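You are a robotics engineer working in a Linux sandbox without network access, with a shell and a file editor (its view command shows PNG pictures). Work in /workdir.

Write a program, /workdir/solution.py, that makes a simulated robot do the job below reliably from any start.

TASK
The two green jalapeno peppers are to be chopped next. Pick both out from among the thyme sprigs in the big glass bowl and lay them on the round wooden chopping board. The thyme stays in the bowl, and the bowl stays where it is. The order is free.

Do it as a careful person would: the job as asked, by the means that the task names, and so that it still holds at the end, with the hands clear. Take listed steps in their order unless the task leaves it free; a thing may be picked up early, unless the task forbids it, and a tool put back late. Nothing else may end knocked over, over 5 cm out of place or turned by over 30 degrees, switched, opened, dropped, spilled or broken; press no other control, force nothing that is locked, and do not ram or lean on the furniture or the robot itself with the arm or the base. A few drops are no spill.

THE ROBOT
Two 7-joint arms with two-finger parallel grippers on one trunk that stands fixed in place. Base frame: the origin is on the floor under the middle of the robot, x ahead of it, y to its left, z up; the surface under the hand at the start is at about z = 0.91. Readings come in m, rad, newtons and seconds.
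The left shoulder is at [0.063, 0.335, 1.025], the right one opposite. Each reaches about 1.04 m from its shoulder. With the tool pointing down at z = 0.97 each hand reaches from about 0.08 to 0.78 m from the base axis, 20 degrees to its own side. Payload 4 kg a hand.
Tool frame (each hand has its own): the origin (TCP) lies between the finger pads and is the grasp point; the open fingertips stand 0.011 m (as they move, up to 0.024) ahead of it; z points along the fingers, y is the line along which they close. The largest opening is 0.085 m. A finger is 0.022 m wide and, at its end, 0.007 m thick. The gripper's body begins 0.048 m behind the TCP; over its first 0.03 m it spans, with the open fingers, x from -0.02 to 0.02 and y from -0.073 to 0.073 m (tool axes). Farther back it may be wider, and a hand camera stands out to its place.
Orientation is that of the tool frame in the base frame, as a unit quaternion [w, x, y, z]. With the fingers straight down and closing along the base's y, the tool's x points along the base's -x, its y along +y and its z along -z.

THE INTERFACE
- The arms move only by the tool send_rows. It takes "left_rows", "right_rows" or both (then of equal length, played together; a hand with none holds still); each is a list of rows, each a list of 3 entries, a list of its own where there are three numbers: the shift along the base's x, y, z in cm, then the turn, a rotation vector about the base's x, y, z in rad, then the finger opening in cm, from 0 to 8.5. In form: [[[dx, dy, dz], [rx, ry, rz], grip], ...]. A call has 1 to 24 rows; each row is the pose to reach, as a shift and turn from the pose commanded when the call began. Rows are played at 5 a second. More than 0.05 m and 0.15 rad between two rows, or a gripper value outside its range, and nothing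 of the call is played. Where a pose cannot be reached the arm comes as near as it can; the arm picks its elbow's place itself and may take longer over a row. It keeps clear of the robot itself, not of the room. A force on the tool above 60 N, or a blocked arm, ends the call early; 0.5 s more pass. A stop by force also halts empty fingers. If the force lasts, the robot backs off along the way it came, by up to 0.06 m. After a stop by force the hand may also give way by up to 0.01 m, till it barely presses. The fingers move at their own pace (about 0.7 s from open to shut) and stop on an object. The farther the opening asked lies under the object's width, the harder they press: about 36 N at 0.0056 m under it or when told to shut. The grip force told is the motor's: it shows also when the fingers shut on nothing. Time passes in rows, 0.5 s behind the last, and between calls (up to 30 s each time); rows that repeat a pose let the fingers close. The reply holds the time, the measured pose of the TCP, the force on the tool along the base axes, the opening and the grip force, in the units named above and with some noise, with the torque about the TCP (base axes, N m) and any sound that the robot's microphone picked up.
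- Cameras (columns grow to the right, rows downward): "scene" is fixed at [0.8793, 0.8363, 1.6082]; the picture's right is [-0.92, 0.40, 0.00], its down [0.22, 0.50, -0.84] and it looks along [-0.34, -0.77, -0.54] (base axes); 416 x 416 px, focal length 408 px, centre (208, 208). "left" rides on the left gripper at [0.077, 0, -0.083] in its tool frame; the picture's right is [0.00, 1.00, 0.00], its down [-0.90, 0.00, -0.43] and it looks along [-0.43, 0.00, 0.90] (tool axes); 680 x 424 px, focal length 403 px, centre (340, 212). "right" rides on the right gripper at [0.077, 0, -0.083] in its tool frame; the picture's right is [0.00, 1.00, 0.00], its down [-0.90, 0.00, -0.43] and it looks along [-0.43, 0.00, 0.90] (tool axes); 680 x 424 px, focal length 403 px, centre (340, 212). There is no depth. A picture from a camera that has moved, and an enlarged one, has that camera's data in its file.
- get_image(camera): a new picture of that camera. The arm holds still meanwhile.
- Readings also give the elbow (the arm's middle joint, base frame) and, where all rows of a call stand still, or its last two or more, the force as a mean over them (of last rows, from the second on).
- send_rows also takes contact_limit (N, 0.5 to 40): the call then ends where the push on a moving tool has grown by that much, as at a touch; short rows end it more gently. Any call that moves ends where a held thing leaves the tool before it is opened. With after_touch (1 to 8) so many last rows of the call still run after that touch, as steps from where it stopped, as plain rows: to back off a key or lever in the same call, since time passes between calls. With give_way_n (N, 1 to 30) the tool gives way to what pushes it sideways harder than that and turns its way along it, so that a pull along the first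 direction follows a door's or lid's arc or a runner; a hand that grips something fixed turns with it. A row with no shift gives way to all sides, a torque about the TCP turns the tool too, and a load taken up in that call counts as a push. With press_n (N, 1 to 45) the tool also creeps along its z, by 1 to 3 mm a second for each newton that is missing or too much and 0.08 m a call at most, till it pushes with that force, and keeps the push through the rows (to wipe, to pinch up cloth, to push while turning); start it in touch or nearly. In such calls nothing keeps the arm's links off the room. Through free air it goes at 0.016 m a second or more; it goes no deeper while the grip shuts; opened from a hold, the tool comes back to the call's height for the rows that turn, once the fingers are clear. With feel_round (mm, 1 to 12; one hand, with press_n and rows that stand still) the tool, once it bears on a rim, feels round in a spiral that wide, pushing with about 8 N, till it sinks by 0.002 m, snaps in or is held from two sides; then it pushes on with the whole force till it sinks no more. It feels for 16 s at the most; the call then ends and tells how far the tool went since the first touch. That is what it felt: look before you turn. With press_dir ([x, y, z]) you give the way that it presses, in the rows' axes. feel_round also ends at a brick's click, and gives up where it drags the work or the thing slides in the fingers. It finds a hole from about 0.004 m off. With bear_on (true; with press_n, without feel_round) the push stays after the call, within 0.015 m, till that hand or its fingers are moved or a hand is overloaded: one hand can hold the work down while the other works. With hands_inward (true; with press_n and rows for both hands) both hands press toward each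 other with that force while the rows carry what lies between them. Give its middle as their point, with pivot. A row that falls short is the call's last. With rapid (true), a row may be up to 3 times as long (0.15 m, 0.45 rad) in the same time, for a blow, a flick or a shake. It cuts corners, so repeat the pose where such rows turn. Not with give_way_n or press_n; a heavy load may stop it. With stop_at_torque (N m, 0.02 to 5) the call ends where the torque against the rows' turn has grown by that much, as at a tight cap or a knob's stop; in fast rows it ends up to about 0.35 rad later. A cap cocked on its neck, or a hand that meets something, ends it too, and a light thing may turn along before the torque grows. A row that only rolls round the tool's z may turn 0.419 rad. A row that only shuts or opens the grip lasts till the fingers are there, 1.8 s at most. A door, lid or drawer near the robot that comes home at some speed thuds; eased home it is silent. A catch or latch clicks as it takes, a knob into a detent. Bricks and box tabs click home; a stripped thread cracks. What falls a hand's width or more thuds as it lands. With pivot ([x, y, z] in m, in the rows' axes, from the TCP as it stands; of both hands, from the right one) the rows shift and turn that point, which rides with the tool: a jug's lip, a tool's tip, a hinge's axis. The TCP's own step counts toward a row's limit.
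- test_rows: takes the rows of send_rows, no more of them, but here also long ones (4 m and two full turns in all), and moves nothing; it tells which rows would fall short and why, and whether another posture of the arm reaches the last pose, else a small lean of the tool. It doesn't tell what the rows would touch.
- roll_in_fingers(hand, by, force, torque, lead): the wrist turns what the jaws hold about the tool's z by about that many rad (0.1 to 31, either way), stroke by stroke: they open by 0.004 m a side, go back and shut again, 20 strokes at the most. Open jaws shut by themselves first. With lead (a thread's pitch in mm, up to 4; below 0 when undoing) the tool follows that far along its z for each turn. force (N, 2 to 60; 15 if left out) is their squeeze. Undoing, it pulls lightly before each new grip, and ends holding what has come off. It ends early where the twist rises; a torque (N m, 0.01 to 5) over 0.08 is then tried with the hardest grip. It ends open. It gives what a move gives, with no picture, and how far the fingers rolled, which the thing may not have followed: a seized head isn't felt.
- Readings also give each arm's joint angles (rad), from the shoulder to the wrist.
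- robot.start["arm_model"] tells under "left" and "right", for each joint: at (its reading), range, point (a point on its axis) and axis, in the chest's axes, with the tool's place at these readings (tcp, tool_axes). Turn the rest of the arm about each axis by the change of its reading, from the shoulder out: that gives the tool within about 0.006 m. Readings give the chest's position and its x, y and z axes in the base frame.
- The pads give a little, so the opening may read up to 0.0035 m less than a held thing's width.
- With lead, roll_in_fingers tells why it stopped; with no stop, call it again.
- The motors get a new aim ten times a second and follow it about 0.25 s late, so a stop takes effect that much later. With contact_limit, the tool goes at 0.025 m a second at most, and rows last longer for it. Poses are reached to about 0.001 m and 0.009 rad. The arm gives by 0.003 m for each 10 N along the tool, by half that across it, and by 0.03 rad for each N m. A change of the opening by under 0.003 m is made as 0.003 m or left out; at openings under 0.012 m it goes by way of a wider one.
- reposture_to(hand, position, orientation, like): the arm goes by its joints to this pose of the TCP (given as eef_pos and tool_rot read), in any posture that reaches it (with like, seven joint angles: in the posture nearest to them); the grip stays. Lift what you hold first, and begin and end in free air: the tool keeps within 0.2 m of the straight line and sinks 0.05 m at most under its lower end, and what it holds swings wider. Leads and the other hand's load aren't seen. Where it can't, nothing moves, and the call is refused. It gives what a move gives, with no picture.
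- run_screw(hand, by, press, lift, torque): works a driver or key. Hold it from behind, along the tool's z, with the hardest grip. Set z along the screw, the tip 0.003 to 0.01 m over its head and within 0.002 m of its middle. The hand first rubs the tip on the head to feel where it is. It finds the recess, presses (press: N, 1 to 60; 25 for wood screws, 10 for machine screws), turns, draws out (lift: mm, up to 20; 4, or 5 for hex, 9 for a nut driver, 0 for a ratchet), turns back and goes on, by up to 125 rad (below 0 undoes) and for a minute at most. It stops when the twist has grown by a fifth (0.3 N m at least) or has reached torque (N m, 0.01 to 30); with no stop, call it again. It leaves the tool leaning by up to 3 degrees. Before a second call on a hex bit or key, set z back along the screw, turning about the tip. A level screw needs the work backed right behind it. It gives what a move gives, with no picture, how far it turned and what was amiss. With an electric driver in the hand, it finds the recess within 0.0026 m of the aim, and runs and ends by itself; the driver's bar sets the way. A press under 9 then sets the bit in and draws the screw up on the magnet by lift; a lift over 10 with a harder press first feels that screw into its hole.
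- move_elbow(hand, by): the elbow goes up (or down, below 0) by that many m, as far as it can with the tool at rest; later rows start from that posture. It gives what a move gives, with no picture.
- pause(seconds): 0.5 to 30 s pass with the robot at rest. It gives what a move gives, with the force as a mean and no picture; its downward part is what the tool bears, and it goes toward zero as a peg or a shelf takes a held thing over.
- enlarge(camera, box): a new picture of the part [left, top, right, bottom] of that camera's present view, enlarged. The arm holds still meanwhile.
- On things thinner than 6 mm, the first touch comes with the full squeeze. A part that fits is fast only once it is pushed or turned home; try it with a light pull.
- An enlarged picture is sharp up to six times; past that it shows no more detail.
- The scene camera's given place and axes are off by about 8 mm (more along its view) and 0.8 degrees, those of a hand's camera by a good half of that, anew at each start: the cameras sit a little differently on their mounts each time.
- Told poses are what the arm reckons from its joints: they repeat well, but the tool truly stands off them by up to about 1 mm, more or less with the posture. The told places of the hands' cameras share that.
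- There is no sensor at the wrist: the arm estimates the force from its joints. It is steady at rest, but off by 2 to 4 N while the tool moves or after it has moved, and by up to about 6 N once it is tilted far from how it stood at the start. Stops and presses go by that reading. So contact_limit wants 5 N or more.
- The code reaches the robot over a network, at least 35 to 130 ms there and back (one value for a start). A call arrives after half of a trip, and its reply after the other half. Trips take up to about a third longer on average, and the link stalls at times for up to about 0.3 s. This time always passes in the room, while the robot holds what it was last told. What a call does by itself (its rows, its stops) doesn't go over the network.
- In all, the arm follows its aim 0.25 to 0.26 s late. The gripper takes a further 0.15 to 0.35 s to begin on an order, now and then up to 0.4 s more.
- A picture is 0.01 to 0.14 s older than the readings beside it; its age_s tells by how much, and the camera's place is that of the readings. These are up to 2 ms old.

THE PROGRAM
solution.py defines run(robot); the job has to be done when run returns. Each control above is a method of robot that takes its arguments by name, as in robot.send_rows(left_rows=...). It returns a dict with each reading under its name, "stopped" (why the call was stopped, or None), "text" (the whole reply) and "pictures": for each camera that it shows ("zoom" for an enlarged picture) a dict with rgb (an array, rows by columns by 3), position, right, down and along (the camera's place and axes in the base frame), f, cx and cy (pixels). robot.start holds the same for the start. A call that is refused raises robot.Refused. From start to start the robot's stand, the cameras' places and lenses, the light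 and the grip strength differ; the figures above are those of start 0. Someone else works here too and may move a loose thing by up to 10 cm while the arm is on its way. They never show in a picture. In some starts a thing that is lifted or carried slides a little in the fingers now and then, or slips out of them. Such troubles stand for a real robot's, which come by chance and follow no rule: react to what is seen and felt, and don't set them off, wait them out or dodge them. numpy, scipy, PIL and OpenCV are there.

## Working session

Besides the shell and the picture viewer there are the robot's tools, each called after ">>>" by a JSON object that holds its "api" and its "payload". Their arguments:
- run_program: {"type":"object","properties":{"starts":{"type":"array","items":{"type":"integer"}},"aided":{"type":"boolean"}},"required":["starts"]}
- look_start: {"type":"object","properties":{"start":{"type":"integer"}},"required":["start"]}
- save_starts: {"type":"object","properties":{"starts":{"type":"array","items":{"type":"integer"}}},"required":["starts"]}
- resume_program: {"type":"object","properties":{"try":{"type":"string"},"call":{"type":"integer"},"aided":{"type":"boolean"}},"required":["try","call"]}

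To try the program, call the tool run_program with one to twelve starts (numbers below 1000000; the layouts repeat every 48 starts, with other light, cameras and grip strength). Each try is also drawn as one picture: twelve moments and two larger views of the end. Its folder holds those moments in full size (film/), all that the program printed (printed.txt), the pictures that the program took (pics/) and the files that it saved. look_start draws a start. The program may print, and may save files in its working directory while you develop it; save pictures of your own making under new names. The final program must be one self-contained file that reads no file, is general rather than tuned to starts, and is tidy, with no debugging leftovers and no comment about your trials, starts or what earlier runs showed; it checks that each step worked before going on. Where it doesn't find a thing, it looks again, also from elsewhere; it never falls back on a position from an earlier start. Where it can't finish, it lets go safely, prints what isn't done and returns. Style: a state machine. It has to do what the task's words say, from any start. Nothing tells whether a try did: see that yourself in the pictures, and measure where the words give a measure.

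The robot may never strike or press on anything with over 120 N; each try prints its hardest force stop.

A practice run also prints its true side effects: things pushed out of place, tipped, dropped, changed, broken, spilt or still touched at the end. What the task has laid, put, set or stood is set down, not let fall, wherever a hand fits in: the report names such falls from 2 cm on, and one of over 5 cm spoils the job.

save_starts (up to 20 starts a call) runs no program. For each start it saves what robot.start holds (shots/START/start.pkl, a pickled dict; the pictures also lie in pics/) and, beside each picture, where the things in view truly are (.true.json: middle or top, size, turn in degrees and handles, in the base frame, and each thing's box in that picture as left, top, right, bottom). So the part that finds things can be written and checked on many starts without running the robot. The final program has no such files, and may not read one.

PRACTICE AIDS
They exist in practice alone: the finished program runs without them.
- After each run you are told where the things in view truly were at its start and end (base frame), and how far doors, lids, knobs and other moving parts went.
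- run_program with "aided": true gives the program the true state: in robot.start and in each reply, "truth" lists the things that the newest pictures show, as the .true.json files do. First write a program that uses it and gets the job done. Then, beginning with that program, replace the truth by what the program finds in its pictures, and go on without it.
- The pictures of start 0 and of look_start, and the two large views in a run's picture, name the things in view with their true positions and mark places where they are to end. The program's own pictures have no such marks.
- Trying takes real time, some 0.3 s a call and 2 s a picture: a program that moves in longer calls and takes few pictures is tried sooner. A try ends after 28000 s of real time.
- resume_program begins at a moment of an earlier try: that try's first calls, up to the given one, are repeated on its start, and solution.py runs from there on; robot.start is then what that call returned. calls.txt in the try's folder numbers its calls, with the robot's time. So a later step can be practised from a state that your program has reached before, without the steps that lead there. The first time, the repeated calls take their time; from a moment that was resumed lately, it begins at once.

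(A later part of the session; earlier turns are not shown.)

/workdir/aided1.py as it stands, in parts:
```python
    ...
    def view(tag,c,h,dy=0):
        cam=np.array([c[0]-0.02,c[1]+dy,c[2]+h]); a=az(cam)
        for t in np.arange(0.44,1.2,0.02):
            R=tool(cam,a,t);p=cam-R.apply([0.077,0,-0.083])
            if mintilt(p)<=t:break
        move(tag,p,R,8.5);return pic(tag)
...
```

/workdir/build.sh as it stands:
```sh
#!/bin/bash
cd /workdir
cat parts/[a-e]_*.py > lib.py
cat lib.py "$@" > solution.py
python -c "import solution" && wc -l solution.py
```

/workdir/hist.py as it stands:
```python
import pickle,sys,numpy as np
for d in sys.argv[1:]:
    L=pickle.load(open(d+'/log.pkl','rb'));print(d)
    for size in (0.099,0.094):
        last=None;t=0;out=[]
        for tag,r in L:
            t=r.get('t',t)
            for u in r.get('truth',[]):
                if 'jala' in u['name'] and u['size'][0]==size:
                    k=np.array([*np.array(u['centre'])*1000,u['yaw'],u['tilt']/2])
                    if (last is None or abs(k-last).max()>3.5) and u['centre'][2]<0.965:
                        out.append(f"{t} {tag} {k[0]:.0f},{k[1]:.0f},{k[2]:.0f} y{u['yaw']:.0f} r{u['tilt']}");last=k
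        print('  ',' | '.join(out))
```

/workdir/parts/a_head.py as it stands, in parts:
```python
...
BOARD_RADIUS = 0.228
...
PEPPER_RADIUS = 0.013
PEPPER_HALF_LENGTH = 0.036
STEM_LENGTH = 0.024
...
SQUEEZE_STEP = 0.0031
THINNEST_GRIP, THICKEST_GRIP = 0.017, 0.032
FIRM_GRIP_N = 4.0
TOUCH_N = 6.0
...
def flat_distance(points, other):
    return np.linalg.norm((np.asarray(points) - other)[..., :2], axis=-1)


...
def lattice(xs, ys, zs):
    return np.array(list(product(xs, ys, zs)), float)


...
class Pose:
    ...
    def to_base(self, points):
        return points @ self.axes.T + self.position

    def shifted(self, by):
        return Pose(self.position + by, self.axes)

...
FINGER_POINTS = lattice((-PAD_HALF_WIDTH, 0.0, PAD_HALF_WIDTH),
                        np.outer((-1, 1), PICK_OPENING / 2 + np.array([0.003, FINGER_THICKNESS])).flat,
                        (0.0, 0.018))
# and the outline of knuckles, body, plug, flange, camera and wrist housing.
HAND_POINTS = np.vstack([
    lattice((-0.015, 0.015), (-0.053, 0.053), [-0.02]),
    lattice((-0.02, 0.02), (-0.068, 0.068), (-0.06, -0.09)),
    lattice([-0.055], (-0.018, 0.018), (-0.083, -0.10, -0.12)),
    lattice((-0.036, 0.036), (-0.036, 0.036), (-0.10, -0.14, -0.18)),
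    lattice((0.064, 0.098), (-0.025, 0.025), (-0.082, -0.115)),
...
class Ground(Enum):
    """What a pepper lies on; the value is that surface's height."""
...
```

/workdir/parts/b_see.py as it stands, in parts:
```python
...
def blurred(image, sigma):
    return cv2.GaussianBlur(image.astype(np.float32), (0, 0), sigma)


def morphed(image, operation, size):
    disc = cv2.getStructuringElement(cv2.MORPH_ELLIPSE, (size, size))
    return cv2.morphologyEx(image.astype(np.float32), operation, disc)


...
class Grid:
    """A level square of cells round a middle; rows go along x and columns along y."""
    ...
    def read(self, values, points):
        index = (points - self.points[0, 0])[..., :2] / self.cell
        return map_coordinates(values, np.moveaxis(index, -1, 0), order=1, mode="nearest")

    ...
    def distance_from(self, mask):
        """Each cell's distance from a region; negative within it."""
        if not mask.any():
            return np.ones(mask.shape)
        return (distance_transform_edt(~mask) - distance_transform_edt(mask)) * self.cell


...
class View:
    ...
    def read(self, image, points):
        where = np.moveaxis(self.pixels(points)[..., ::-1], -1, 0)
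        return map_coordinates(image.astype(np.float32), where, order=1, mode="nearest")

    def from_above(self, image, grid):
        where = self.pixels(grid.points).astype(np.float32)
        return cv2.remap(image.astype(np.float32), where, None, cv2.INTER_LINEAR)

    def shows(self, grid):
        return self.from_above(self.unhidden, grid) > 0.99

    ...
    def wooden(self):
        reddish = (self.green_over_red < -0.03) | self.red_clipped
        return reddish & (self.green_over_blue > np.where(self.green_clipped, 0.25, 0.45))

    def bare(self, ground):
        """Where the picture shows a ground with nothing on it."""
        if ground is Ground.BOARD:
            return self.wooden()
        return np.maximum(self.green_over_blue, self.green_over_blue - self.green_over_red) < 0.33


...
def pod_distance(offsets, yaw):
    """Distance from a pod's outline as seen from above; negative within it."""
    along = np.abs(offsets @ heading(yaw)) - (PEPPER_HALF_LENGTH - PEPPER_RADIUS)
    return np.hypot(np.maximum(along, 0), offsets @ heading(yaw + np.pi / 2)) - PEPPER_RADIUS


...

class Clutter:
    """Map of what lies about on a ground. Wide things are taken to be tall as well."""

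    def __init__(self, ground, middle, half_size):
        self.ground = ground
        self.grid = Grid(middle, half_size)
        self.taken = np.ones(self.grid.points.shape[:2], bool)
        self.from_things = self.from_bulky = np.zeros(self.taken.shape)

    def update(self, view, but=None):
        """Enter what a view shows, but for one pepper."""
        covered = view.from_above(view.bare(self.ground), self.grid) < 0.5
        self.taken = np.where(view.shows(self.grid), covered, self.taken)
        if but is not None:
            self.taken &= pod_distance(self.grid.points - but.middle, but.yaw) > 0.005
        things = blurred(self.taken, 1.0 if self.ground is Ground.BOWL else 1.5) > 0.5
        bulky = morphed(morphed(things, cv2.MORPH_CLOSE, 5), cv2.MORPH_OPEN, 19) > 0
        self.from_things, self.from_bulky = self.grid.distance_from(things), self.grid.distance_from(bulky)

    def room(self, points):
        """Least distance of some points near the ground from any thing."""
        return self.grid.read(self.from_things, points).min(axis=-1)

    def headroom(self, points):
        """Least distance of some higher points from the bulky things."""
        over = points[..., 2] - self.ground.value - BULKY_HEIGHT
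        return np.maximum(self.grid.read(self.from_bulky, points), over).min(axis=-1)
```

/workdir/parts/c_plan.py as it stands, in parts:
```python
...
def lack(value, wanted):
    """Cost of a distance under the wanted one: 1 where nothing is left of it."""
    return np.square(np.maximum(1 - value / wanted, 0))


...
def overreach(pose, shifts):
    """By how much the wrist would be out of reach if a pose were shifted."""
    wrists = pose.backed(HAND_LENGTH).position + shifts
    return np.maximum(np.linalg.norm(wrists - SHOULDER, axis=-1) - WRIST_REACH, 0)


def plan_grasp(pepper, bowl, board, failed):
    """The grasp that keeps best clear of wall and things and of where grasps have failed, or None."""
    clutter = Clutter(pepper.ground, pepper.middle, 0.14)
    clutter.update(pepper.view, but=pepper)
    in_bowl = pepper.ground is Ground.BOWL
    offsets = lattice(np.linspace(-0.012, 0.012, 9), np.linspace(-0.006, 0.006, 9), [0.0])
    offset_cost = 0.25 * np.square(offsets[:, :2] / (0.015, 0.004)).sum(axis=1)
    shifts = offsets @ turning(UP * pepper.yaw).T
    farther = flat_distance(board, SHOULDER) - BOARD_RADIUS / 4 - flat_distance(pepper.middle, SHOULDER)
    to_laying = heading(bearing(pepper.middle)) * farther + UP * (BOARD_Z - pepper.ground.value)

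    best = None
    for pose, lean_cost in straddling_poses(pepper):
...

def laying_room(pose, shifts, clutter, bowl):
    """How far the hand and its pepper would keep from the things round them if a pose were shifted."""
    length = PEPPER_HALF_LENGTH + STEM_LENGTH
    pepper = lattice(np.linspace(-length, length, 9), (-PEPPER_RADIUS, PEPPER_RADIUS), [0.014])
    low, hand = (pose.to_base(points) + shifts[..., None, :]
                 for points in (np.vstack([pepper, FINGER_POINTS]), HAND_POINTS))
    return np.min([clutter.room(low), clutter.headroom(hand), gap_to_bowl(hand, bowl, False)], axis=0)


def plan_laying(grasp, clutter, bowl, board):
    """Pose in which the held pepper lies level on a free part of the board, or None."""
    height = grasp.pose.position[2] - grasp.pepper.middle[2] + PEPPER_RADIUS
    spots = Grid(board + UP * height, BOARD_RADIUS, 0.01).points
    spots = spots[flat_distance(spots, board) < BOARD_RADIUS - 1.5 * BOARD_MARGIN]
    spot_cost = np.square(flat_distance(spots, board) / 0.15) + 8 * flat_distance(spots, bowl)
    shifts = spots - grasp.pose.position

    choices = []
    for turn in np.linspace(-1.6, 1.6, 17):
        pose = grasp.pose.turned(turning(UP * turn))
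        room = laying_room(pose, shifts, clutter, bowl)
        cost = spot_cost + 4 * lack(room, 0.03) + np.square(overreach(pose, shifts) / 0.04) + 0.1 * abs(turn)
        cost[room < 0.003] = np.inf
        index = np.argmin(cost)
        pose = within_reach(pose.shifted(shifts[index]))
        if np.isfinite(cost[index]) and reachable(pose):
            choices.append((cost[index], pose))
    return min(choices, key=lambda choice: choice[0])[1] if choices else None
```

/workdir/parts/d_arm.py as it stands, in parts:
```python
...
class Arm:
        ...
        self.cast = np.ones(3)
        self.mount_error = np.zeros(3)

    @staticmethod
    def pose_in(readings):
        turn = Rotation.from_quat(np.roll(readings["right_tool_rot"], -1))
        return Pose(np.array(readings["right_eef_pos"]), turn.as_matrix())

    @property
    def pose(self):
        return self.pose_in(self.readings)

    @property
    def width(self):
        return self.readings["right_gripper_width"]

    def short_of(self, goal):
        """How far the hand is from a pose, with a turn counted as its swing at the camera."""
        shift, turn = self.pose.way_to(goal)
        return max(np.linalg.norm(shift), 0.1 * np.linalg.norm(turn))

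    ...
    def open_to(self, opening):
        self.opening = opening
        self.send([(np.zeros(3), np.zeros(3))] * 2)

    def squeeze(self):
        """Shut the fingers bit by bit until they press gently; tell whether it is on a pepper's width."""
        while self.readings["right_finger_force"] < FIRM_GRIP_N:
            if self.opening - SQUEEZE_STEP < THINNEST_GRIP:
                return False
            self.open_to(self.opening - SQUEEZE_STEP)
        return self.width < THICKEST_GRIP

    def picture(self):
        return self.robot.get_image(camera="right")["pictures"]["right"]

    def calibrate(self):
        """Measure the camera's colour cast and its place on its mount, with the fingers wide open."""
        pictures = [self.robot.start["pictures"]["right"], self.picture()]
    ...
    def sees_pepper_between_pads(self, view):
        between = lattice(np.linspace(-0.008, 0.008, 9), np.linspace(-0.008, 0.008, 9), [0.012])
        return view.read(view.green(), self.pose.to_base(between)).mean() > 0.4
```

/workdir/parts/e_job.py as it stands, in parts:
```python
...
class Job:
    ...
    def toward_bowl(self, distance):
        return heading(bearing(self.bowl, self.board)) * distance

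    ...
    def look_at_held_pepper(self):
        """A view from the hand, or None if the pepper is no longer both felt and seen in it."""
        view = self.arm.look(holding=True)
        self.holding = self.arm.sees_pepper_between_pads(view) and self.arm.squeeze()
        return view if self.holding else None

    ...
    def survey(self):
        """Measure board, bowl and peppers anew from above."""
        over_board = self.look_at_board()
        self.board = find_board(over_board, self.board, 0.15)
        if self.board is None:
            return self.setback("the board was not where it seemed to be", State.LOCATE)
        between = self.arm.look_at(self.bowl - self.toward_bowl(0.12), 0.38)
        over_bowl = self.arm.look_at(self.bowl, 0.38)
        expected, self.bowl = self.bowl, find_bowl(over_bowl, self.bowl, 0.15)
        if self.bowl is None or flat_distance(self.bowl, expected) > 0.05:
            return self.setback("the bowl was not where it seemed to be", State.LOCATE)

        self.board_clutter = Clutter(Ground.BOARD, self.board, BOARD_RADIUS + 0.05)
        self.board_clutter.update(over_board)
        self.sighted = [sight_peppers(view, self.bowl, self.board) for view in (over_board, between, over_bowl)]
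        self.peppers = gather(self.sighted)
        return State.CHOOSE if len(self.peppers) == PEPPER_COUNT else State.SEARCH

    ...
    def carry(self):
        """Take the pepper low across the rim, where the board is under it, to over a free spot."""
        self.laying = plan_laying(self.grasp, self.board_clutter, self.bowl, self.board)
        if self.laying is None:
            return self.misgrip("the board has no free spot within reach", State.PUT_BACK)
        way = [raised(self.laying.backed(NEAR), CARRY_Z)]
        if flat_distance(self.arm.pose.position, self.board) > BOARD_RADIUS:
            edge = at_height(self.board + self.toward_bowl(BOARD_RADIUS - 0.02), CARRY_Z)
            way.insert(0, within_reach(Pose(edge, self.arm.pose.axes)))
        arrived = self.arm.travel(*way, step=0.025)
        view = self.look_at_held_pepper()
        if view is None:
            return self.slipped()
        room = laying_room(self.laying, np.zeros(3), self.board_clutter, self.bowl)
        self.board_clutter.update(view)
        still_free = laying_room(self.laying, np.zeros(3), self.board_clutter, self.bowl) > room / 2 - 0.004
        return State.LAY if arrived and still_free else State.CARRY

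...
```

View /workdir/v/a.png

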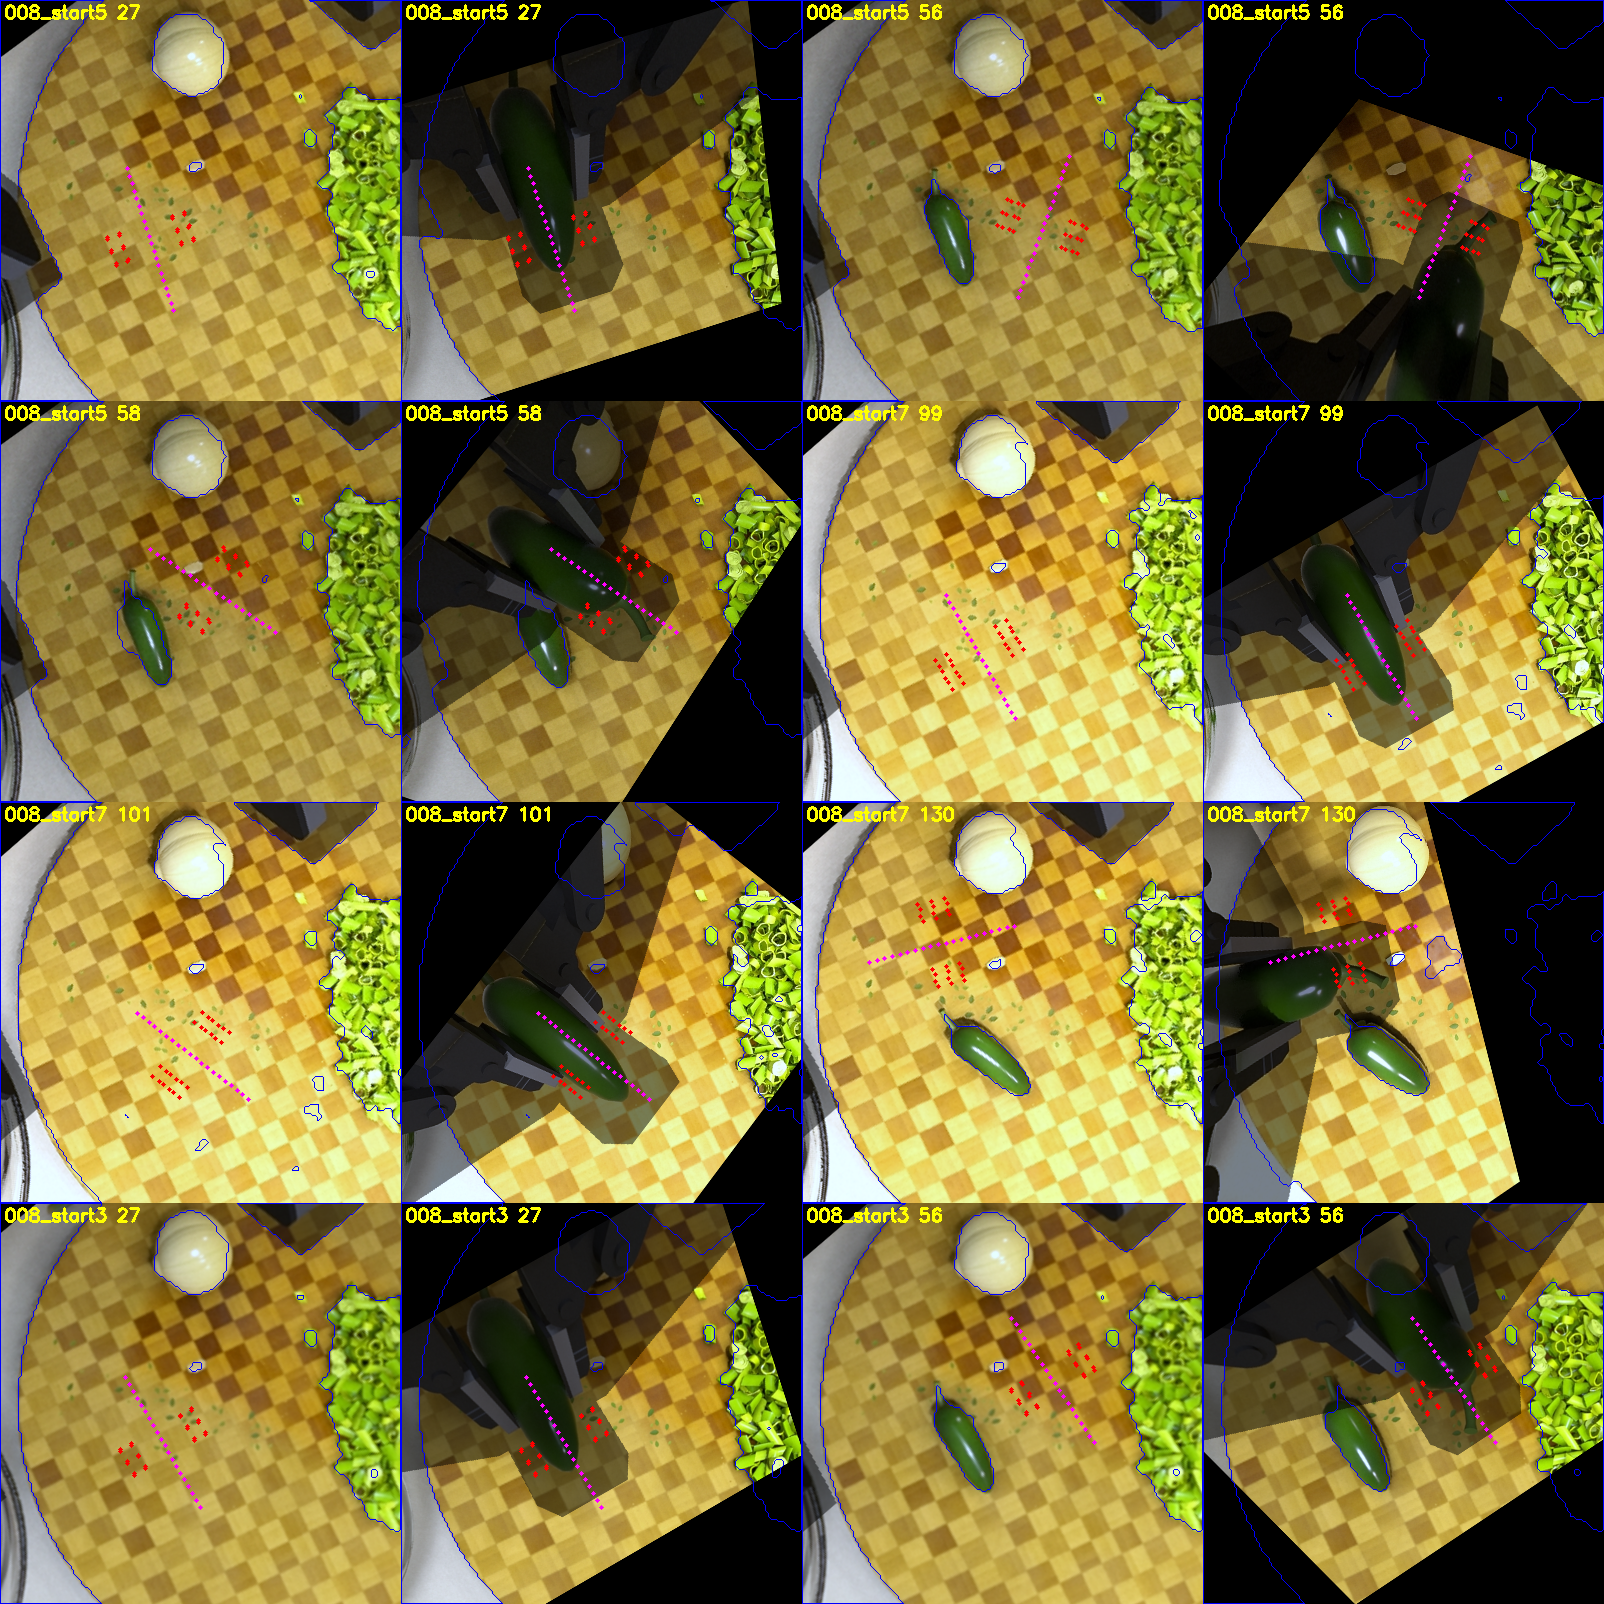

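```bash
cd /workdir && cat > ed.py <<'E'
def sub(f,old,new):
    f='/workdir/parts/'+f;s=open(f).read();assert s.count(old)==1,(s.count(old),old);open(f,'w').write(s.replace(old,new))
def between(f,a,b,new):
    f='/workdir/parts/'+f;s=open(f).read();i=s.index(a);j=s.index(b,i) if b else len(s);open(f,'w').write(s[:i]+new+s[j:])
E
python - <<'E'
from ed import *
between('b_see.py','class Clutter:','    def room(','''class Clutter:
    """Map of what lies about on a ground. Wide things, and what is unseen, are taken to be tall."""

    def __init__(self, ground, grid, taken):
        self.ground, self.grid, self.taken = ground, grid, taken
        self.from_things = grid.distance_from(taken)
        self.from_bulky = grid.distance_from(morphed(morphed(taken, cv2.MORPH_CLOSE, 5), cv2.MORPH_OPEN, 19) > 0)

    @classmethod
    def seen(cls, view, ground, grid, but=None):
        """What a view shows on a ground, but for one pepper."""
        free = view.from_above(view.bare(ground) * view.unhidden, grid) > 0.5
        if but is not None:
            free |= pod_distance(grid.points - but.middle, but.yaw) < 0.005
        return cls(ground, grid, blurred(free, 1.0) < 0.5)

    def with_newcomers(self, view):
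        """The map together with the sizeable things that a later view shows."""
        covered = view.from_above(~view.bare(self.ground) * view.unhidden, self.grid)
        return Clutter(self.ground, self.grid, self.taken | (morphed(covered, cv2.MORPH_OPEN, 9) > 0.5))

''')
sub('b_see.py','0.25, 0.45))','0.25, 0.48))')
sub('c_plan.py','''    clutter = Clutter(pepper.ground, pepper.middle, 0.14)
    clutter.update(pepper.view, but=pepper)
''','''    clutter = Clutter.seen(pepper.view, pepper.ground, Grid(pepper.middle, 0.14), but=pepper)
''')
between('c_plan.py','def laying_room','    return np.min([','''def laying_room(pose, shifts, clutter, bowl):
    """How far the hand and its pepper would keep from the things round them if a pose were shifted."""
    low, hand = (pose.to_base(points) + shifts[..., None, :]
                 for points in (np.vstack([HELD_POINTS, FINGER_POINTS]), HAND_POINTS))
''')
sub('a_head.py','# and the outline of knuckles','''# a held pepper, with its stem at either end,
HELD_POINTS = np.vstack([
    lattice(np.linspace(-1, 1, 5) * PEPPER_HALF_LENGTH, (-PEPPER_RADIUS, PEPPER_RADIUS), [0.014]),
    lattice(np.linspace(-1, 1, 9) * (PEPPER_HALF_LENGTH + STEM_LENGTH), [0.0], [0.014]),
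])
# and the outline of knuckles''')
sub('c_plan.py','def plan_laying(grasp, clutter, bowl, board):\n    """Pose in which the held pepper lies level on a free part of the board, or None."""','def plan_laying(grasp, aim, clutter, bowl, board):\n    """Pose in which the held pepper lies level on a free part of the board near an aim, or None."""')
sub('c_plan.py','np.square(flat_distance(spots, board) / 0.15) + 8 * flat_distance(spots, bowl)','flat_distance(spots, aim) / 0.06')
sub('c_plan.py','4 * lack(room, 0.03) + np.square(overreach(pose, shifts) / 0.04)','6 * lack(room, 0.035) + np.square(overreach(pose, shifts) / 0.06)')
sub('e_job.py','''        self.board_clutter = Clutter(Ground.BOARD, self.board, BOARD_RADIUS + 0.05)
        self.board_clutter.update(over_board)
''','''        self.board_clutter = Clutter.seen(over_board, Ground.BOARD, Grid(self.board, BOARD_RADIUS + 0.05))
''')
sub('e_job.py','''        self.board_clutter.update(view)
''','''        self.board_clutter = self.board_clutter.with_newcomers(view)
''')
sub('e_job.py','''        self.laying = plan_laying(self.grasp, self.board_clutter''','''        aim = self.board + self.toward_bowl(0.05 + 0.08 * len(self.laid))
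        self.laying = plan_laying(self.grasp, aim, self.board_clutter''')
sub('a_head.py','FIRM_GRIP_N = 4.0','SLACK_GRIP_N, FIRM_GRIP_N = 3.0, 5.0')
between('d_arm.py','    def squeeze(','    def picture(','''    def squeeze(self):
        """Shut the fingers bit by bit until they press gently and steadily; tell whether on a pepper's width."""
        for _ in range(16):
            force = self.grip_force
            opening = self.opening - SQUEEZE_STEP if force < FIRM_GRIP_N else self.opening
            if opening < THINNEST_GRIP:
                break
            self.open_to(opening)
            if force >= FIRM_GRIP_N and abs(self.grip_force - force) < 1.5:
                return self.width < THICKEST_GRIP
        return False

''')
sub('d_arm.py','''    def short_of(''','''    @property
    def grip_force(self):
        return self.readings["right_finger_force"]

    def short_of(''')
sub('e_job.py','''        self.holding = self.arm.sees_pepper_between_pads(view) and self.arm.squeeze()
''','''        self.holding = (self.arm.sees_pepper_between_pads(view)
                        and (self.arm.grip_force > SLACK_GRIP_N or self.arm.squeeze()))
''')
E
./build.sh parts/z_dev.py
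```

```text
1059 solution.py
```

>>> {"api": "run_program", "payload": {"starts": [7,12,13,14,15,16,21,29], "aided": true}}

```text
start 7: the program ran to its end; ended at 106 s after 73 calls; force stops 0; side effects: none; picture: runs/011_start7/film.png
truly, at the start (base frame, m): jalapeno pepper middle [0.757, -0.13, 0.931], turned -78.0 degrees; round chopping board middle [0.636, 0.25, 0.925], turned -155.0 degrees; jalapeno pepper middle [0.701, -0.129, 0.93], turned -19.0 degrees; peeled onion middle [0.522, 0.163, 0.966], turned -89.0 degrees; green onion trimming middle [0.46, 0.056, 0.912], turned -55.0 degrees; garlic chip middle [0.606, 0.166, 0.942], turned -72.0 degrees; onion peel middle [0.555, -0.418, 0.958], turned -18.0 degrees; onion peel middle [0.54, -0.411, 0.93], turned -90.0 degrees; dishwasher start button middle [0.392, 0.02, 0.771], slid to -0.0 (shut 0.0, open 0.002); green onion trimming middle [0.563, -0.396, 0.916], turned -10.0 degrees; onion peel middle [0.57, -0.409, 0.934], turned -17.0 degrees; scrap tub middle [0.575, -0.415, 0.952], turned -90.0 degrees; onion peel middle [0.562, -0.423, 0.938], turned -49.0 degrees; onion peel middle [0.572, -0.441, 0.965], turned 88.0 degrees; glass mixing bowl middle [0.739, -0.098, 0.96], turned -90.0 degrees; dishwasher program dial middle [0.383, 0.3, 0.777], turned to 0.0 degrees (shut 0.0, open 240.0)
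truly, at the end (base frame, m): jalapeno pepper middle [0.623, 0.217, 0.952], turned -34.0 degrees; round chopping board middle [0.636, 0.25, 0.925], turned -155.0 degrees; jalapeno pepper middle [0.628, 0.111, 0.952], turned -21.0 degrees; peeled onion middle [0.522, 0.163, 0.966], turned -89.0 degrees; garlic chip middle [0.606, 0.166, 0.942], turned -72.0 degrees; silicone spatula middle [0.475, 0.55, 0.916], turned 70.0 degrees; green onion trimming middle [0.46, 0.056, 0.912], turned -55.0 degrees; glass mixing bowl middle [0.739, -0.098, 0.96], turned -90.0 degrees; thyme sprig middle [0.754, -0.05, 0.932], turned 4.0 degrees; salt shaker middle [0.6, 0.635, 0.954], turned -90.0 degrees; thyme sprig middle [0.769, -0.065, 0.942], turned 1.0 degrees; dishwasher power button middle [0.392, 0.36, 0.771], slid to -0.0 (shut 0.0, open 0.002); thyme sprig middle [0.768, -0.07, 0.93], turned 1.0 degrees; dishwasher program dial middle [0.383, 0.3, 0.777], turned to 0.0 degrees (shut 0.0, open 240.0); thyme sprig middle [0.776, -0.081, 0.943], turned -5.0 degrees; thyme sprig middle [0.774, -0.102, 0.943], turned -16.0 degrees
truly, parts that move: dishwasher start button slides from 0 (shut) to 2 (open) mm: -0 at the start, -0 to -0 on the way, -0 at the end; dishwasher program dial turns from 0 (shut) to 240 (open) degrees: 0 at the start, 0 to 0 on the way, 0 at the end; dishwasher power button slides from 0 (shut) to 2 (open) mm: -0 at the start, -0 to -0 on the way, -0 at the end
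Both peppers lie on the chopping board.
choose(BOWL c0.5 r6) grip(16N) carry lay(-0mm) choose(BOWL c0.4 r8) grip(14N) carry lay(-2mm) verify t=106

start 12: the program ran to its end; ended at 106 s after 74 calls; force stops 0; side effects: none; picture: runs/011_start12/film.png
truly, at the start (base frame, m): jalapeno pepper middle [0.757, -0.13, 0.931], turned -78.0 degrees; round chopping board middle [0.636, 0.25, 0.925], turned -155.0 degrees; jalapeno pepper middle [0.701, -0.129, 0.93], turned -19.0 degrees; peeled onion middle [0.522, 0.163, 0.966], turned -89.0 degrees; green onion trimming middle [0.46, 0.056, 0.912], turned -55.0 degrees; garlic chip middle [0.606, 0.166, 0.942], turned -72.0 degrees; onion peel middle [0.555, -0.418, 0.958], turned -18.0 degrees; onion peel middle [0.54, -0.411, 0.93], turned -90.0 degrees; green onion trimming middle [0.563, -0.396, 0.916], turned -10.0 degrees; onion peel middle [0.57, -0.409, 0.934], turned -17.0 degrees; scrap tub middle [0.575, -0.415, 0.952], turned -90.0 degrees; dishwasher start button middle [0.392, 0.02, 0.771], slid to -0.0 (shut 0.0, open 0.002); onion peel middle [0.562, -0.423, 0.938], turned -49.0 degrees; dishwasher program dial middle [0.383, 0.3, 0.777], turned to 0.0 degrees (shut 0.0, open 240.0); onion peel middle [0.572, -0.441, 0.965], turned 88.0 degrees; onion peel middle [0.593, -0.437, 0.949], turned 20.0 degrees
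truly, at the end (base frame, m): jalapeno pepper middle [0.634, 0.101, 0.953], turned -157.0 degrees; round chopping board middle [0.636, 0.25, 0.925], turned -155.0 degrees; jalapeno pepper middle [0.679, 0.219, 0.953], turned 40.0 degrees; peeled onion middle [0.522, 0.163, 0.966], turned -89.0 degrees; garlic chip middle [0.606, 0.166, 0.942], turned -72.0 degrees; silicone spatula middle [0.475, 0.55, 0.916], turned 70.0 degrees; green onion trimming middle [0.46, 0.056, 0.912], turned -55.0 degrees; glass mixing bowl middle [0.739, -0.098, 0.96], turned -90.0 degrees; salt shaker middle [0.6, 0.635, 0.954], turned -90.0 degrees; thyme sprig middle [0.754, -0.05, 0.932], turned 4.0 degrees; thyme sprig middle [0.769, -0.065, 0.942], turned 1.0 degrees; dishwasher power button middle [0.392, 0.36, 0.771], slid to -0.0 (shut 0.0, open 0.002); dishwasher program dial middle [0.383, 0.3, 0.777], turned to 0.0 degrees (shut 0.0, open 240.0); thyme sprig middle [0.768, -0.07, 0.93], turned 1.0 degrees; thyme sprig middle [0.776, -0.081, 0.943], turned -4.0 degrees; thyme sprig middle [0.775, -0.102, 0.943], turned -16.0 degrees
truly, parts that move: dishwasher start button slides from 0 (shut) to 2 (open) mm: -0 at the start, -0 to -0 on the way, -0 at the end; dishwasher program dial turns from 0 (shut) to 240 (open) degrees: 0 at the start, 0 to 0 on the way, 0 at the end; dishwasher power button slides from 0 (shut) to 2 (open) mm: -0 at the start, -0 to -0 on the way, -0 at the end
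   ! grip ['stopped:stopped in row 2 (right hand): the held thing left the tool; the commanded pose is now the']
Both peppers lie on the chopping board.
choose(BOWL c0.4 r7) grip(12N) carry lay(-0mm) choose(BOWL c0.3 r9) grip(10N) carry lay(-0mm) verify t=106

start 13: the program ran to its end; ended at 98 s after 74 calls; force stops 0; side effects: none; picture: runs/011_start13/film.png
truly, at the start (base frame, m): jalapeno pepper middle [0.707, -0.18, 0.931], turned -78.0 degrees; round chopping board middle [0.586, 0.2, 0.925], turned -155.0 degrees; jalapeno pepper middle [0.651, -0.179, 0.93], turned -19.0 degrees; peeled onion middle [0.472, 0.113, 0.966], turned -89.0 degrees; green onion trimming middle [0.41, 0.006, 0.912], turned -55.0 degrees; garlic chip middle [0.556, 0.116, 0.942], turned -72.0 degrees; onion peel middle [0.522, -0.491, 0.965], turned 89.0 degrees; onion peel middle [0.505, -0.468, 0.958], turned -18.0 degrees; onion peel middle [0.491, -0.461, 0.93], turned -90.0 degrees; onion peel middle [0.512, -0.473, 0.938], turned -49.0 degrees; onion peel middle [0.519, -0.498, 0.93], turned 6.0 degrees; scrap tub middle [0.525, -0.465, 0.952], turned -90.0 degrees; onion peel middle [0.543, -0.487, 0.949], turned 20.0 degrees; onion peel middle [0.52, -0.459, 0.934], turned -17.0 degrees; onion peel middle [0.554, -0.471, 0.933], turned -86.0 degrees; dishwasher program dial middle [0.333, 0.25, 0.777], turned to 0.0 degrees (shut 0.0, open 240.0)
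truly, at the end (base frame, m): jalapeno pepper middle [0.626, 0.068, 0.953], turned -102.0 degrees; round chopping board middle [0.586, 0.2, 0.925], turned -155.0 degrees; jalapeno pepper middle [0.602, 0.145, 0.953], turned 61.0 degrees; peeled onion middle [0.472, 0.113, 0.966], turned -89.0 degrees; garlic chip middle [0.556, 0.116, 0.942], turned -72.0 degrees; silicone spatula middle [0.425, 0.5, 0.916], turned 70.0 degrees; salt shaker middle [0.55, 0.585, 0.954], turned -90.0 degrees; green onion trimming middle [0.41, 0.006, 0.912], turned -55.0 degrees; thyme sprig middle [0.704, -0.1, 0.932], turned 4.0 degrees; glass mixing bowl middle [0.689, -0.148, 0.96], turned -90.0 degrees; thyme sprig middle [0.719, -0.115, 0.942], turned 1.0 degrees; hob front left knob middle [0.49, 0.715, 0.93], turned to 0.0 degrees (shut 0.0, open 160.0); thyme sprig middle [0.718, -0.12, 0.93], turned 1.0 degrees; thyme sprig middle [0.726, -0.131, 0.943], turned -4.0 degrees; butter pat middle [0.684, 0.526, 0.923]; corn cob middle [0.87, 0.068, 0.934], turned -113.0 degrees
truly, parts that move: dishwasher program dial turns from 0 (shut) to 240 (open) degrees: 0 at the start, 0 to 0 on the way, 0 at the end; hob front left knob turns from 0 (shut) to 160 (open) degrees: 0 at the start, 0 to 0 on the way, 0 at the end
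   ! grip ['stopped:stopped in row 2 (right hand): the held thing left the tool; the commanded pose is now the']
Both peppers lie on the chopping board.
choose(BOWL c0.2 r7) grip(11N) carry lay(0mm) choose(BOWL c0.1 r8) grip(8N) carry lay(-1mm) verify t=98

start 14: the program ran to its end; ended at 105 s after 74 calls; force stops 0; side effects: none; picture: runs/011_start14/film.png
truly, at the start (base frame, m): jalapeno pepper middle [0.757, -0.18, 0.931], turned -78.0 degrees; round chopping board middle [0.636, 0.2, 0.925], turned -155.0 degrees; jalapeno pepper middle [0.701, -0.179, 0.93], turned -19.0 degrees; peeled onion middle [0.522, 0.113, 0.966], turned -89.0 degrees; green onion trimming middle [0.46, 0.006, 0.912], turned -55.0 degrees; garlic chip middle [0.606, 0.116, 0.942], turned -72.0 degrees; dishwasher program dial middle [0.383, 0.25, 0.777], turned to 0.0 degrees (shut 0.0, open 240.0); dishwasher start button middle [0.392, -0.03, 0.771], slid to -0.0 (shut 0.0, open 0.002); dishwasher power button middle [0.392, 0.31, 0.771], slid to -0.0 (shut 0.0, open 0.002); onion peel middle [0.555, -0.468, 0.958], turned -18.0 degrees
truly, at the end (base frame, m): jalapeno pepper middle [0.663, 0.16, 0.953], turned -34.0 degrees; round chopping board middle [0.636, 0.2, 0.925], turned -155.0 degrees; jalapeno pepper middle [0.738, 0.089, 0.952], turned 38.0 degrees; peeled onion middle [0.522, 0.113, 0.966], turned -89.0 degrees; garlic chip middle [0.606, 0.116, 0.942], turned -72.0 degrees; silicone spatula middle [0.475, 0.5, 0.916], turned 70.0 degrees; green onion trimming middle [0.46, 0.006, 0.912], turned -55.0 degrees; salt shaker middle [0.6, 0.585, 0.954], turned -90.0 degrees; glass mixing bowl middle [0.739, -0.148, 0.96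], turned -90.0 degrees; thyme sprig middle [0.754, -0.1, 0.932], turned 4.0 degrees; thyme sprig middle [0.769, -0.115, 0.942], turned 1.0 degrees; thyme sprig middle [0.768, -0.12, 0.93], turned 1.0 degrees; thyme sprig middle [0.776, -0.132, 0.943], turned -4.0 degrees; dishwasher power button middle [0.392, 0.31, 0.771], slid to -0.0 (shut 0.0, open 0.002); thyme sprig middle [0.774, -0.152, 0.943], turned -15.0 degrees; dishwasher program dial middle [0.383, 0.25, 0.777], turned to 0.0 degrees (shut 0.0, open 240.0)
truly, parts that move: dishwasher program dial turns from 0 (shut) to 240 (open) degrees: 0 at the start, 0 to 0 on the way, 0 at the end; dishwasher start button slides from 0 (shut) to 2 (open) mm: -0 at the start, -0 to -0 on the way, -0 at the end; dishwasher power button slides from 0 (shut) to 2 (open) mm: -0 at the start, -0 to -0 on the way, -0 at the end
   ! grip ['stopped:stopped in row 2 (right hand): the held thing left the tool; the commanded pose is now the']
Both peppers lie on the chopping board.
choose(BOWL c0.3 r6) grip(14N) carry lay(3mm) choose(BOWL c0.2 r9) grip(11N) carry lay(-0mm) verify t=105

start 15: the program ran to its end; ended at 102 s after 73 calls; force stops 0; side effects: none; picture: runs/011_start15/film.png
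truly, at the start (base frame, m): jalapeno pepper middle [0.757, -0.23, 0.931], turned -78.0 degrees; round chopping board middle [0.636, 0.15, 0.925], turned -155.0 degrees; jalapeno pepper middle [0.701, -0.229, 0.93], turned -19.0 degrees; peeled onion middle [0.522, 0.063, 0.966], turned -89.0 degrees; green onion trimming middle [0.46, -0.044, 0.912], turned -55.0 degrees; garlic chip middle [0.606, 0.066, 0.942], turned -72.0 degrees; dishwasher start button middle [0.392, -0.08, 0.771], slid to -0.0 (shut 0.0, open 0.002); dishwasher program dial middle [0.383, 0.2, 0.777], turned to 0.0 degrees (shut 0.0, open 240.0)
truly, at the end (base frame, m): jalapeno pepper middle [0.666, 0.02, 0.953], turned -112.0 degrees; round chopping board middle [0.636, 0.15, 0.925], turned -155.0 degrees; jalapeno pepper middle [0.678, 0.145, 0.953], turned -74.0 degrees; peeled onion middle [0.522, 0.063, 0.966], turned -89.0 degrees; garlic chip middle [0.606, 0.066, 0.942], turned -72.0 degrees; silicone spatula middle [0.475, 0.45, 0.916], turned 70.0 degrees; salt shaker middle [0.6, 0.535, 0.954], turned -90.0 degrees; green onion trimming middle [0.46, -0.044, 0.912], turned -55.0 degrees; thyme sprig middle [0.754, -0.149, 0.932], turned 4.0 degrees; glass mixing bowl middle [0.739, -0.198, 0.96], turned -90.0 degrees; thyme sprig middle [0.769, -0.165, 0.942], turned 1.0 degrees; thyme sprig middle [0.768, -0.17, 0.93], turned 1.0 degrees; thyme sprig middle [0.776, -0.181, 0.943], turned -4.0 degrees
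truly, parts that move: dishwasher start button slides from 0 (shut) to 2 (open) mm: -0 at the start, -0 to -0 on the way, -0 at the end; dishwasher program dial turns from 0 (shut) to 240 (open) degrees: 0 at the start, 0 to 0 on the way, 0 at the end
Both peppers lie on the chopping board.
choose(BOWL c0.2 r7) grip(10N) carry lay(-0mm) choose(BOWL c0.1 r8) grip(7N) carry lay(-1mm) verify t=102

start 16: the program ran to its end; ended at 101 s after 73 calls; force stops 0; side effects: none; picture: runs/011_start16/film.png
truly, at the start (base frame, m): jalapeno pepper middle [0.807, -0.18, 0.931], turned -78.0 degrees; round chopping board middle [0.686, 0.2, 0.925], turned -155.0 degrees; jalapeno pepper middle [0.751, -0.179, 0.93], turned -19.0 degrees; peeled onion middle [0.572, 0.113, 0.966], turned -89.0 degrees; green onion trimming middle [0.51, 0.006, 0.912], turned -55.0 degrees; garlic chip middle [0.656, 0.116, 0.942], turned -72.0 degrees; dishwasher start button middle [0.442, -0.03, 0.771], slid to -0.0 (shut 0.0, open 0.002); dishwasher program dial middle [0.433, 0.25, 0.777], turned to 0.0 degrees (shut 0.0, open 240.0)
truly, at the end (base frame, m): jalapeno pepper middle [0.677, 0.041, 0.953], turned -178.0 degrees; round chopping board middle [0.686, 0.2, 0.925], turned -155.0 degrees; jalapeno pepper middle [0.722, 0.125, 0.952], turned 50.0 degrees; peeled onion middle [0.572, 0.113, 0.966], turned -89.0 degrees; garlic chip middle [0.656, 0.116, 0.942], turned -72.0 degrees; silicone spatula middle [0.525, 0.5, 0.916], turned 70.0 degrees; green onion trimming middle [0.51, 0.006, 0.912], turned -55.0 degrees; glass mixing bowl middle [0.789, -0.148, 0.96], turned -90.0 degrees; thyme sprig middle [0.804, -0.1, 0.932], turned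 4.0 degrees; salt shaker middle [0.65, 0.585, 0.954], turned -90.0 degrees; thyme sprig middle [0.819, -0.115, 0.942], turned 1.0 degrees; thyme sprig middle [0.818, -0.12, 0.93], turned 1.0 degrees; thyme sprig middle [0.826, -0.132, 0.943], turned -4.0 degrees; dishwasher power button middle [0.442, 0.31, 0.771], slid to -0.0 (shut 0.0, open 0.002); thyme sprig middle [0.823, -0.152, 0.943], turned -15.0 degrees
truly, parts that move: dishwasher start button slides from 0 (shut) to 2 (open) mm: -0 at the start, -0 to -0 on the way, -0 at the end; dishwasher program dial turns from 0 (shut) to 240 (open) degrees: 0 at the start, 0 to 0 on the way, 0 at the end; dishwasher power button slides from 0 (shut) to 2 (open) mm: -0 at the start, -0 to -0 on the way, -0 at the end
Both peppers lie on the chopping board.
choose(BOWL c0.4 r7) grip(14N) carry lay(1mm) choose(BOWL c0.4 r8) grip(14N) carry lay(-2mm) verify t=101

start 21: the program ran to its end; ended at 104 s after 75 calls; force stops 0; side effects: none; picture: runs/011_start21/film.png
truly, at the start (base frame, m): jalapeno pepper middle [0.807, -0.18, 0.931], turned -78.0 degrees; round chopping board middle [0.686, 0.2, 0.925], turned -155.0 degrees; jalapeno pepper middle [0.751, -0.179, 0.93], turned -19.0 degrees; peeled onion middle [0.572, 0.113, 0.966], turned -89.0 degrees; green onion trimming middle [0.51, 0.006, 0.912], turned -55.0 degrees; garlic chip middle [0.656, 0.116, 0.942], turned -72.0 degrees
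truly, at the end (base frame, m): jalapeno pepper middle [0.701, 0.051, 0.952], turned -106.0 degrees; round chopping board middle [0.686, 0.2, 0.925], turned -155.0 degrees; jalapeno pepper middle [0.758, 0.101, 0.952], turned 38.0 degrees; peeled onion middle [0.572, 0.113, 0.966], turned -89.0 degrees; garlic chip middle [0.656, 0.116, 0.942], turned -72.0 degrees; silicone spatula middle [0.525, 0.5, 0.916], turned 70.0 degrees; green onion trimming middle [0.51, 0.006, 0.912], turned -55.0 degrees; glass mixing bowl middle [0.789, -0.148, 0.96], turned -90.0 degrees; thyme sprig middle [0.804, -0.1, 0.932], turned 4.0 degrees; salt shaker middle [0.65, 0.585, 0.954], turned -90.0 degrees; thyme sprig middle [0.819, -0.115, 0.942], turned 1.0 degrees; thyme sprig middle [0.818, -0.12, 0.93], turned 1.0 degrees; thyme sprig middle [0.826, -0.131, 0.943], turned -5.0 degrees; dishwasher power button middle [0.442, 0.31, 0.771], slid to -0.0 (shut 0.0, open 0.002); thyme sprig middle [0.826, -0.153, 0.943], turned -17.0 degrees
truly, parts that move: dishwasher power button slides from 0 (shut) to 2 (open) mm: -0 at the start, -0 to -0 on the way, -0 at the end; dishwasher start button slides from 0 (shut) to 2 (open) mm: -0 at the start, -0 to -0 on the way, -0 at the end
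   ! grip ['stopped:stopped in row 2 (right hand): the held thing left the tool; the commanded pose is now the']
   ! grip ['stopped:stopped in row 2 (right hand): the held thing left the tool; the commanded pose is now the']
Both peppers lie on the chopping board.
choose(BOWL c0.4 r6) grip(17N) carry lay(-1mm) choose(BOWL c0.4 r9) grip(12N) carry lay(-2mm) verify t=104

start 29: the program ran to its end; ended at 99 s after 73 calls; force stops 0; side effects: none; picture: runs/011_start29/film.png
truly, at the start (base frame, m): jalapeno pepper middle [0.757, -0.18, 0.931], turned -78.0 degrees; round chopping board middle [0.636, 0.2, 0.925], turned -155.0 degrees; jalapeno pepper middle [0.701, -0.179, 0.93], turned -19.0 degrees; peeled onion middle [0.522, 0.113, 0.966], turned -89.0 degrees; green onion trimming middle [0.46, 0.006, 0.912], turned -55.0 degrees; onion peel middle [0.555, -0.468, 0.958], turned -18.0 degrees; onion peel middle [0.54, -0.461, 0.93], turned -90.0 degrees; garlic chip middle [0.606, 0.116, 0.942], turned -72.0 degrees; scrap tub middle [0.575, -0.465, 0.952], turned -90.0 degrees; onion peel middle [0.57, -0.459, 0.934], turned -17.0 degrees; green onion trimming middle [0.563, -0.446, 0.916], turned -10.0 degrees; onion peel middle [0.562, -0.473, 0.938], turned -49.0 degrees; onion peel middle [0.572, -0.491, 0.965], turned 88.0 degrees; onion peel middle [0.593, -0.487, 0.949], turned 20.0 degrees; onion peel middle [0.604, -0.471, 0.933], turned -86.0 degrees; green onion trimming middle [0.602, -0.46, 0.916], turned -80.0 degrees
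truly, at the end (base frame, m): jalapeno pepper middle [0.705, 0.086, 0.953], turned -91.0 degrees; round chopping board middle [0.636, 0.2, 0.925], turned -155.0 degrees; jalapeno pepper middle [0.661, 0.139, 0.952], turned 61.0 degrees; peeled onion middle [0.522, 0.113, 0.966], turned -89.0 degrees; garlic chip middle [0.606, 0.116, 0.942], turned -72.0 degrees; silicone spatula middle [0.475, 0.5, 0.916], turned 70.0 degrees; green onion trimming middle [0.46, 0.006, 0.912], turned -55.0 degrees; salt shaker middle [0.6, 0.585, 0.954], turned -90.0 degrees; glass mixing bowl middle [0.739, -0.148, 0.96], turned -90.0 degrees; thyme sprig middle [0.754, -0.1, 0.932], turned 4.0 degrees; thyme sprig middle [0.769, -0.115, 0.942], turned 1.0 degrees; dishwasher power button middle [0.392, 0.31, 0.771], slid to -0.0 (shut 0.0, open 0.002); thyme sprig middle [0.768, -0.12, 0.93], turned 1.0 degrees; thyme sprig middle [0.776, -0.131, 0.943], turned -4.0 degrees; dishwasher program dial middle [0.383, 0.25, 0.777], turned to 0.0 degrees (shut 0.0, open 240.0)
truly, parts that move: dishwasher power button slides from 0 (shut) to 2 (open) mm: -0 at the start, -0 to -0 on the way, -0 at the end; dishwasher program dial turns from 0 (shut) to 240 (open) degrees: 0 at the start, 0 to 0 on the way, 0 at the end
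Both peppers lie on the chopping board.
choose(BOWL c0.3 r7) grip(12N) carry lay(1mm) choose(BOWL c0.2 r10) grip(10N) carry lay(0mm) verify t=99
```

```bash
cd /workdir && python hist.py runs/011_start{7,12,13,14,15,16,21,29}; cat > thy.py <<'E'
import pickle,sys,numpy as np
for d in sys.argv[1:]:
    L=pickle.load(open(d+'/log.pkl','rb'));first={};last={};F=0
    for tag,r in L:
        if 'right_wrist_force' in r: F=max(F,np.linalg.norm(r['right_wrist_force']))
        for u in r.get('truth',[]):
            if 'thyme' in u['name']:
                k=tuple(u['size']);v=np.array([*np.array(u['centre'])*1000,u['yaw'],u['tilt']]);first.setdefault(k,v);last[k]=v
    D=np.array([last[k]-first[k] for k in first]);print(d,len(D),'thyme max |d| xyz,yaw,tilt',np.abs(D).max(0).round().tolist(),'F',round(F,1))
E
python thy.py runs/008_* runs/011_*
```

```text
runs/011_start7
   0.0 start 701,-129,930 y-19 r36 | 48.1 lay 628,109,953 y-20 r37
   0.0 start 757,-130,931 y-78 r23 | 89.3 lay 623,215,953 y-34 r34
runs/011_start12
   0.0 start 701,-129,930 y-19 r36 | 48.9 lay 659,199,953 y49 r33 | 50.6 release 677,221,954 y43 r119 | 52.0 release 679,218,953 y40 r139
   0.0 start 757,-130,931 y-78 r23 | 91.9 lay 642,105,954 y-164 r22 | 93.4 release 634,101,953 y-157 r14
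runs/011_start13
   0.0 start 651,-179,930 y-19 r36 | 45.1 lay 602,144,953 y61 r34
   0.0 start 707,-180,931 y-78 r23 | 84.3 lay 627,68,953 y-102 r24
runs/011_start14
   0.0 start 701,-179,930 y-19 r36 | 48.2 lay 736,88,955 y39 r37
   0.0 start 757,-180,931 y-78 r23 | 88.6 lay 661,159,954 y-32 r41 | 91.5 release 663,160,953 y-34 r30
runs/011_start15
   0.0 start 701,-229,930 y-19 r36 | 46.9 lay 657,97,953 y50 r36 | 87.4 lay 674,161,961 y-81 r164 | 88.9 release 678,145,953 y-74 r168
   0.0 start 757,-230,931 y-78 r23 | 87.4 lay 667,21,953 y-112 r29
runs/011_start16
   0.0 start 751,-179,930 y-19 r36 | 47.8 lay 721,124,954 y50 r33
   0.0 start 807,-180,931 y-78 r23 | 87.3 lay 676,48,953 y-174 r18 | 91.4 release 677,48,953 y-175 r9 | 98.0 survey 677,41,953 y-178 r18
runs/011_start21
   0.0 start 751,-179,930 y-19 r36 | 48.5 lay 759,101,953 y37 r35
   0.0 start 807,-180,931 y-78 r23 | 89.9 lay 698,52,953 y-105 r39 | 92.8 release 701,51,953 y-106 r28
runs/011_start29
   0.0 start 701,-179,930 y-19 r36 | 46.6 lay 660,138,953 y61 r34
   0.0 start 757,-180,931 y-78 r23 | 84.5 lay 705,85,954 y-89 r28
runs/008_start1 7 thyme max |d| xyz,yaw,tilt [2.0, 1.0, 0.0, 2.0, 3.0] F 3.4
runs/008_start3 7 thyme max |d| xyz,yaw,tilt [1.0, 1.0, 0.0, 1.0, 2.0] F 4.4
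runs/008_start5 7 thyme max |d| xyz,yaw,tilt [2.0, 1.0, 0.0, 1.0, 2.0] F 3.7
runs/008_start7 7 thyme max |d| xyz,yaw,tilt [2.0, 1.0, 0.0, 1.0, 3.0] F 5.1
runs/011_start12 7 thyme max |d| xyz,yaw,tilt [3.0, 1.0, 0.0, 2.0, 3.0] F 4.2
runs/011_start13 7 thyme max |d| xyz,yaw,tilt [0.0, 1.0, 0.0, 1.0, 3.0] F 2.9
runs/011_start14 7 thyme max |d| xyz,yaw,tilt [2.0, 1.0, 0.0, 1.0, 3.0] F 2.9
runs/011_start15 7 thyme max |d| xyz,yaw,tilt [1.0, 1.0, 0.0, 1.0, 2.0] F 3.6
runs/011_start16 7 thyme max |d| xyz,yaw,tilt [1.0, 1.0, 0.0, 1.0, 2.0] F 6.0
runs/011_start21 7 thyme max |d| xyz,yaw,tilt [3.0, 1.0, 0.0, 3.0, 3.0] F 3.2
runs/011_start29 7 thyme max |d| xyz,yaw,tilt [1.0, 1.0, 0.0, 1.0, 3.0] F 3.2
runs/011_start7 7 thyme max |d| xyz,yaw,tilt [2.0, 1.0, 0.0, 2.0, 3.0] F 4.4
```

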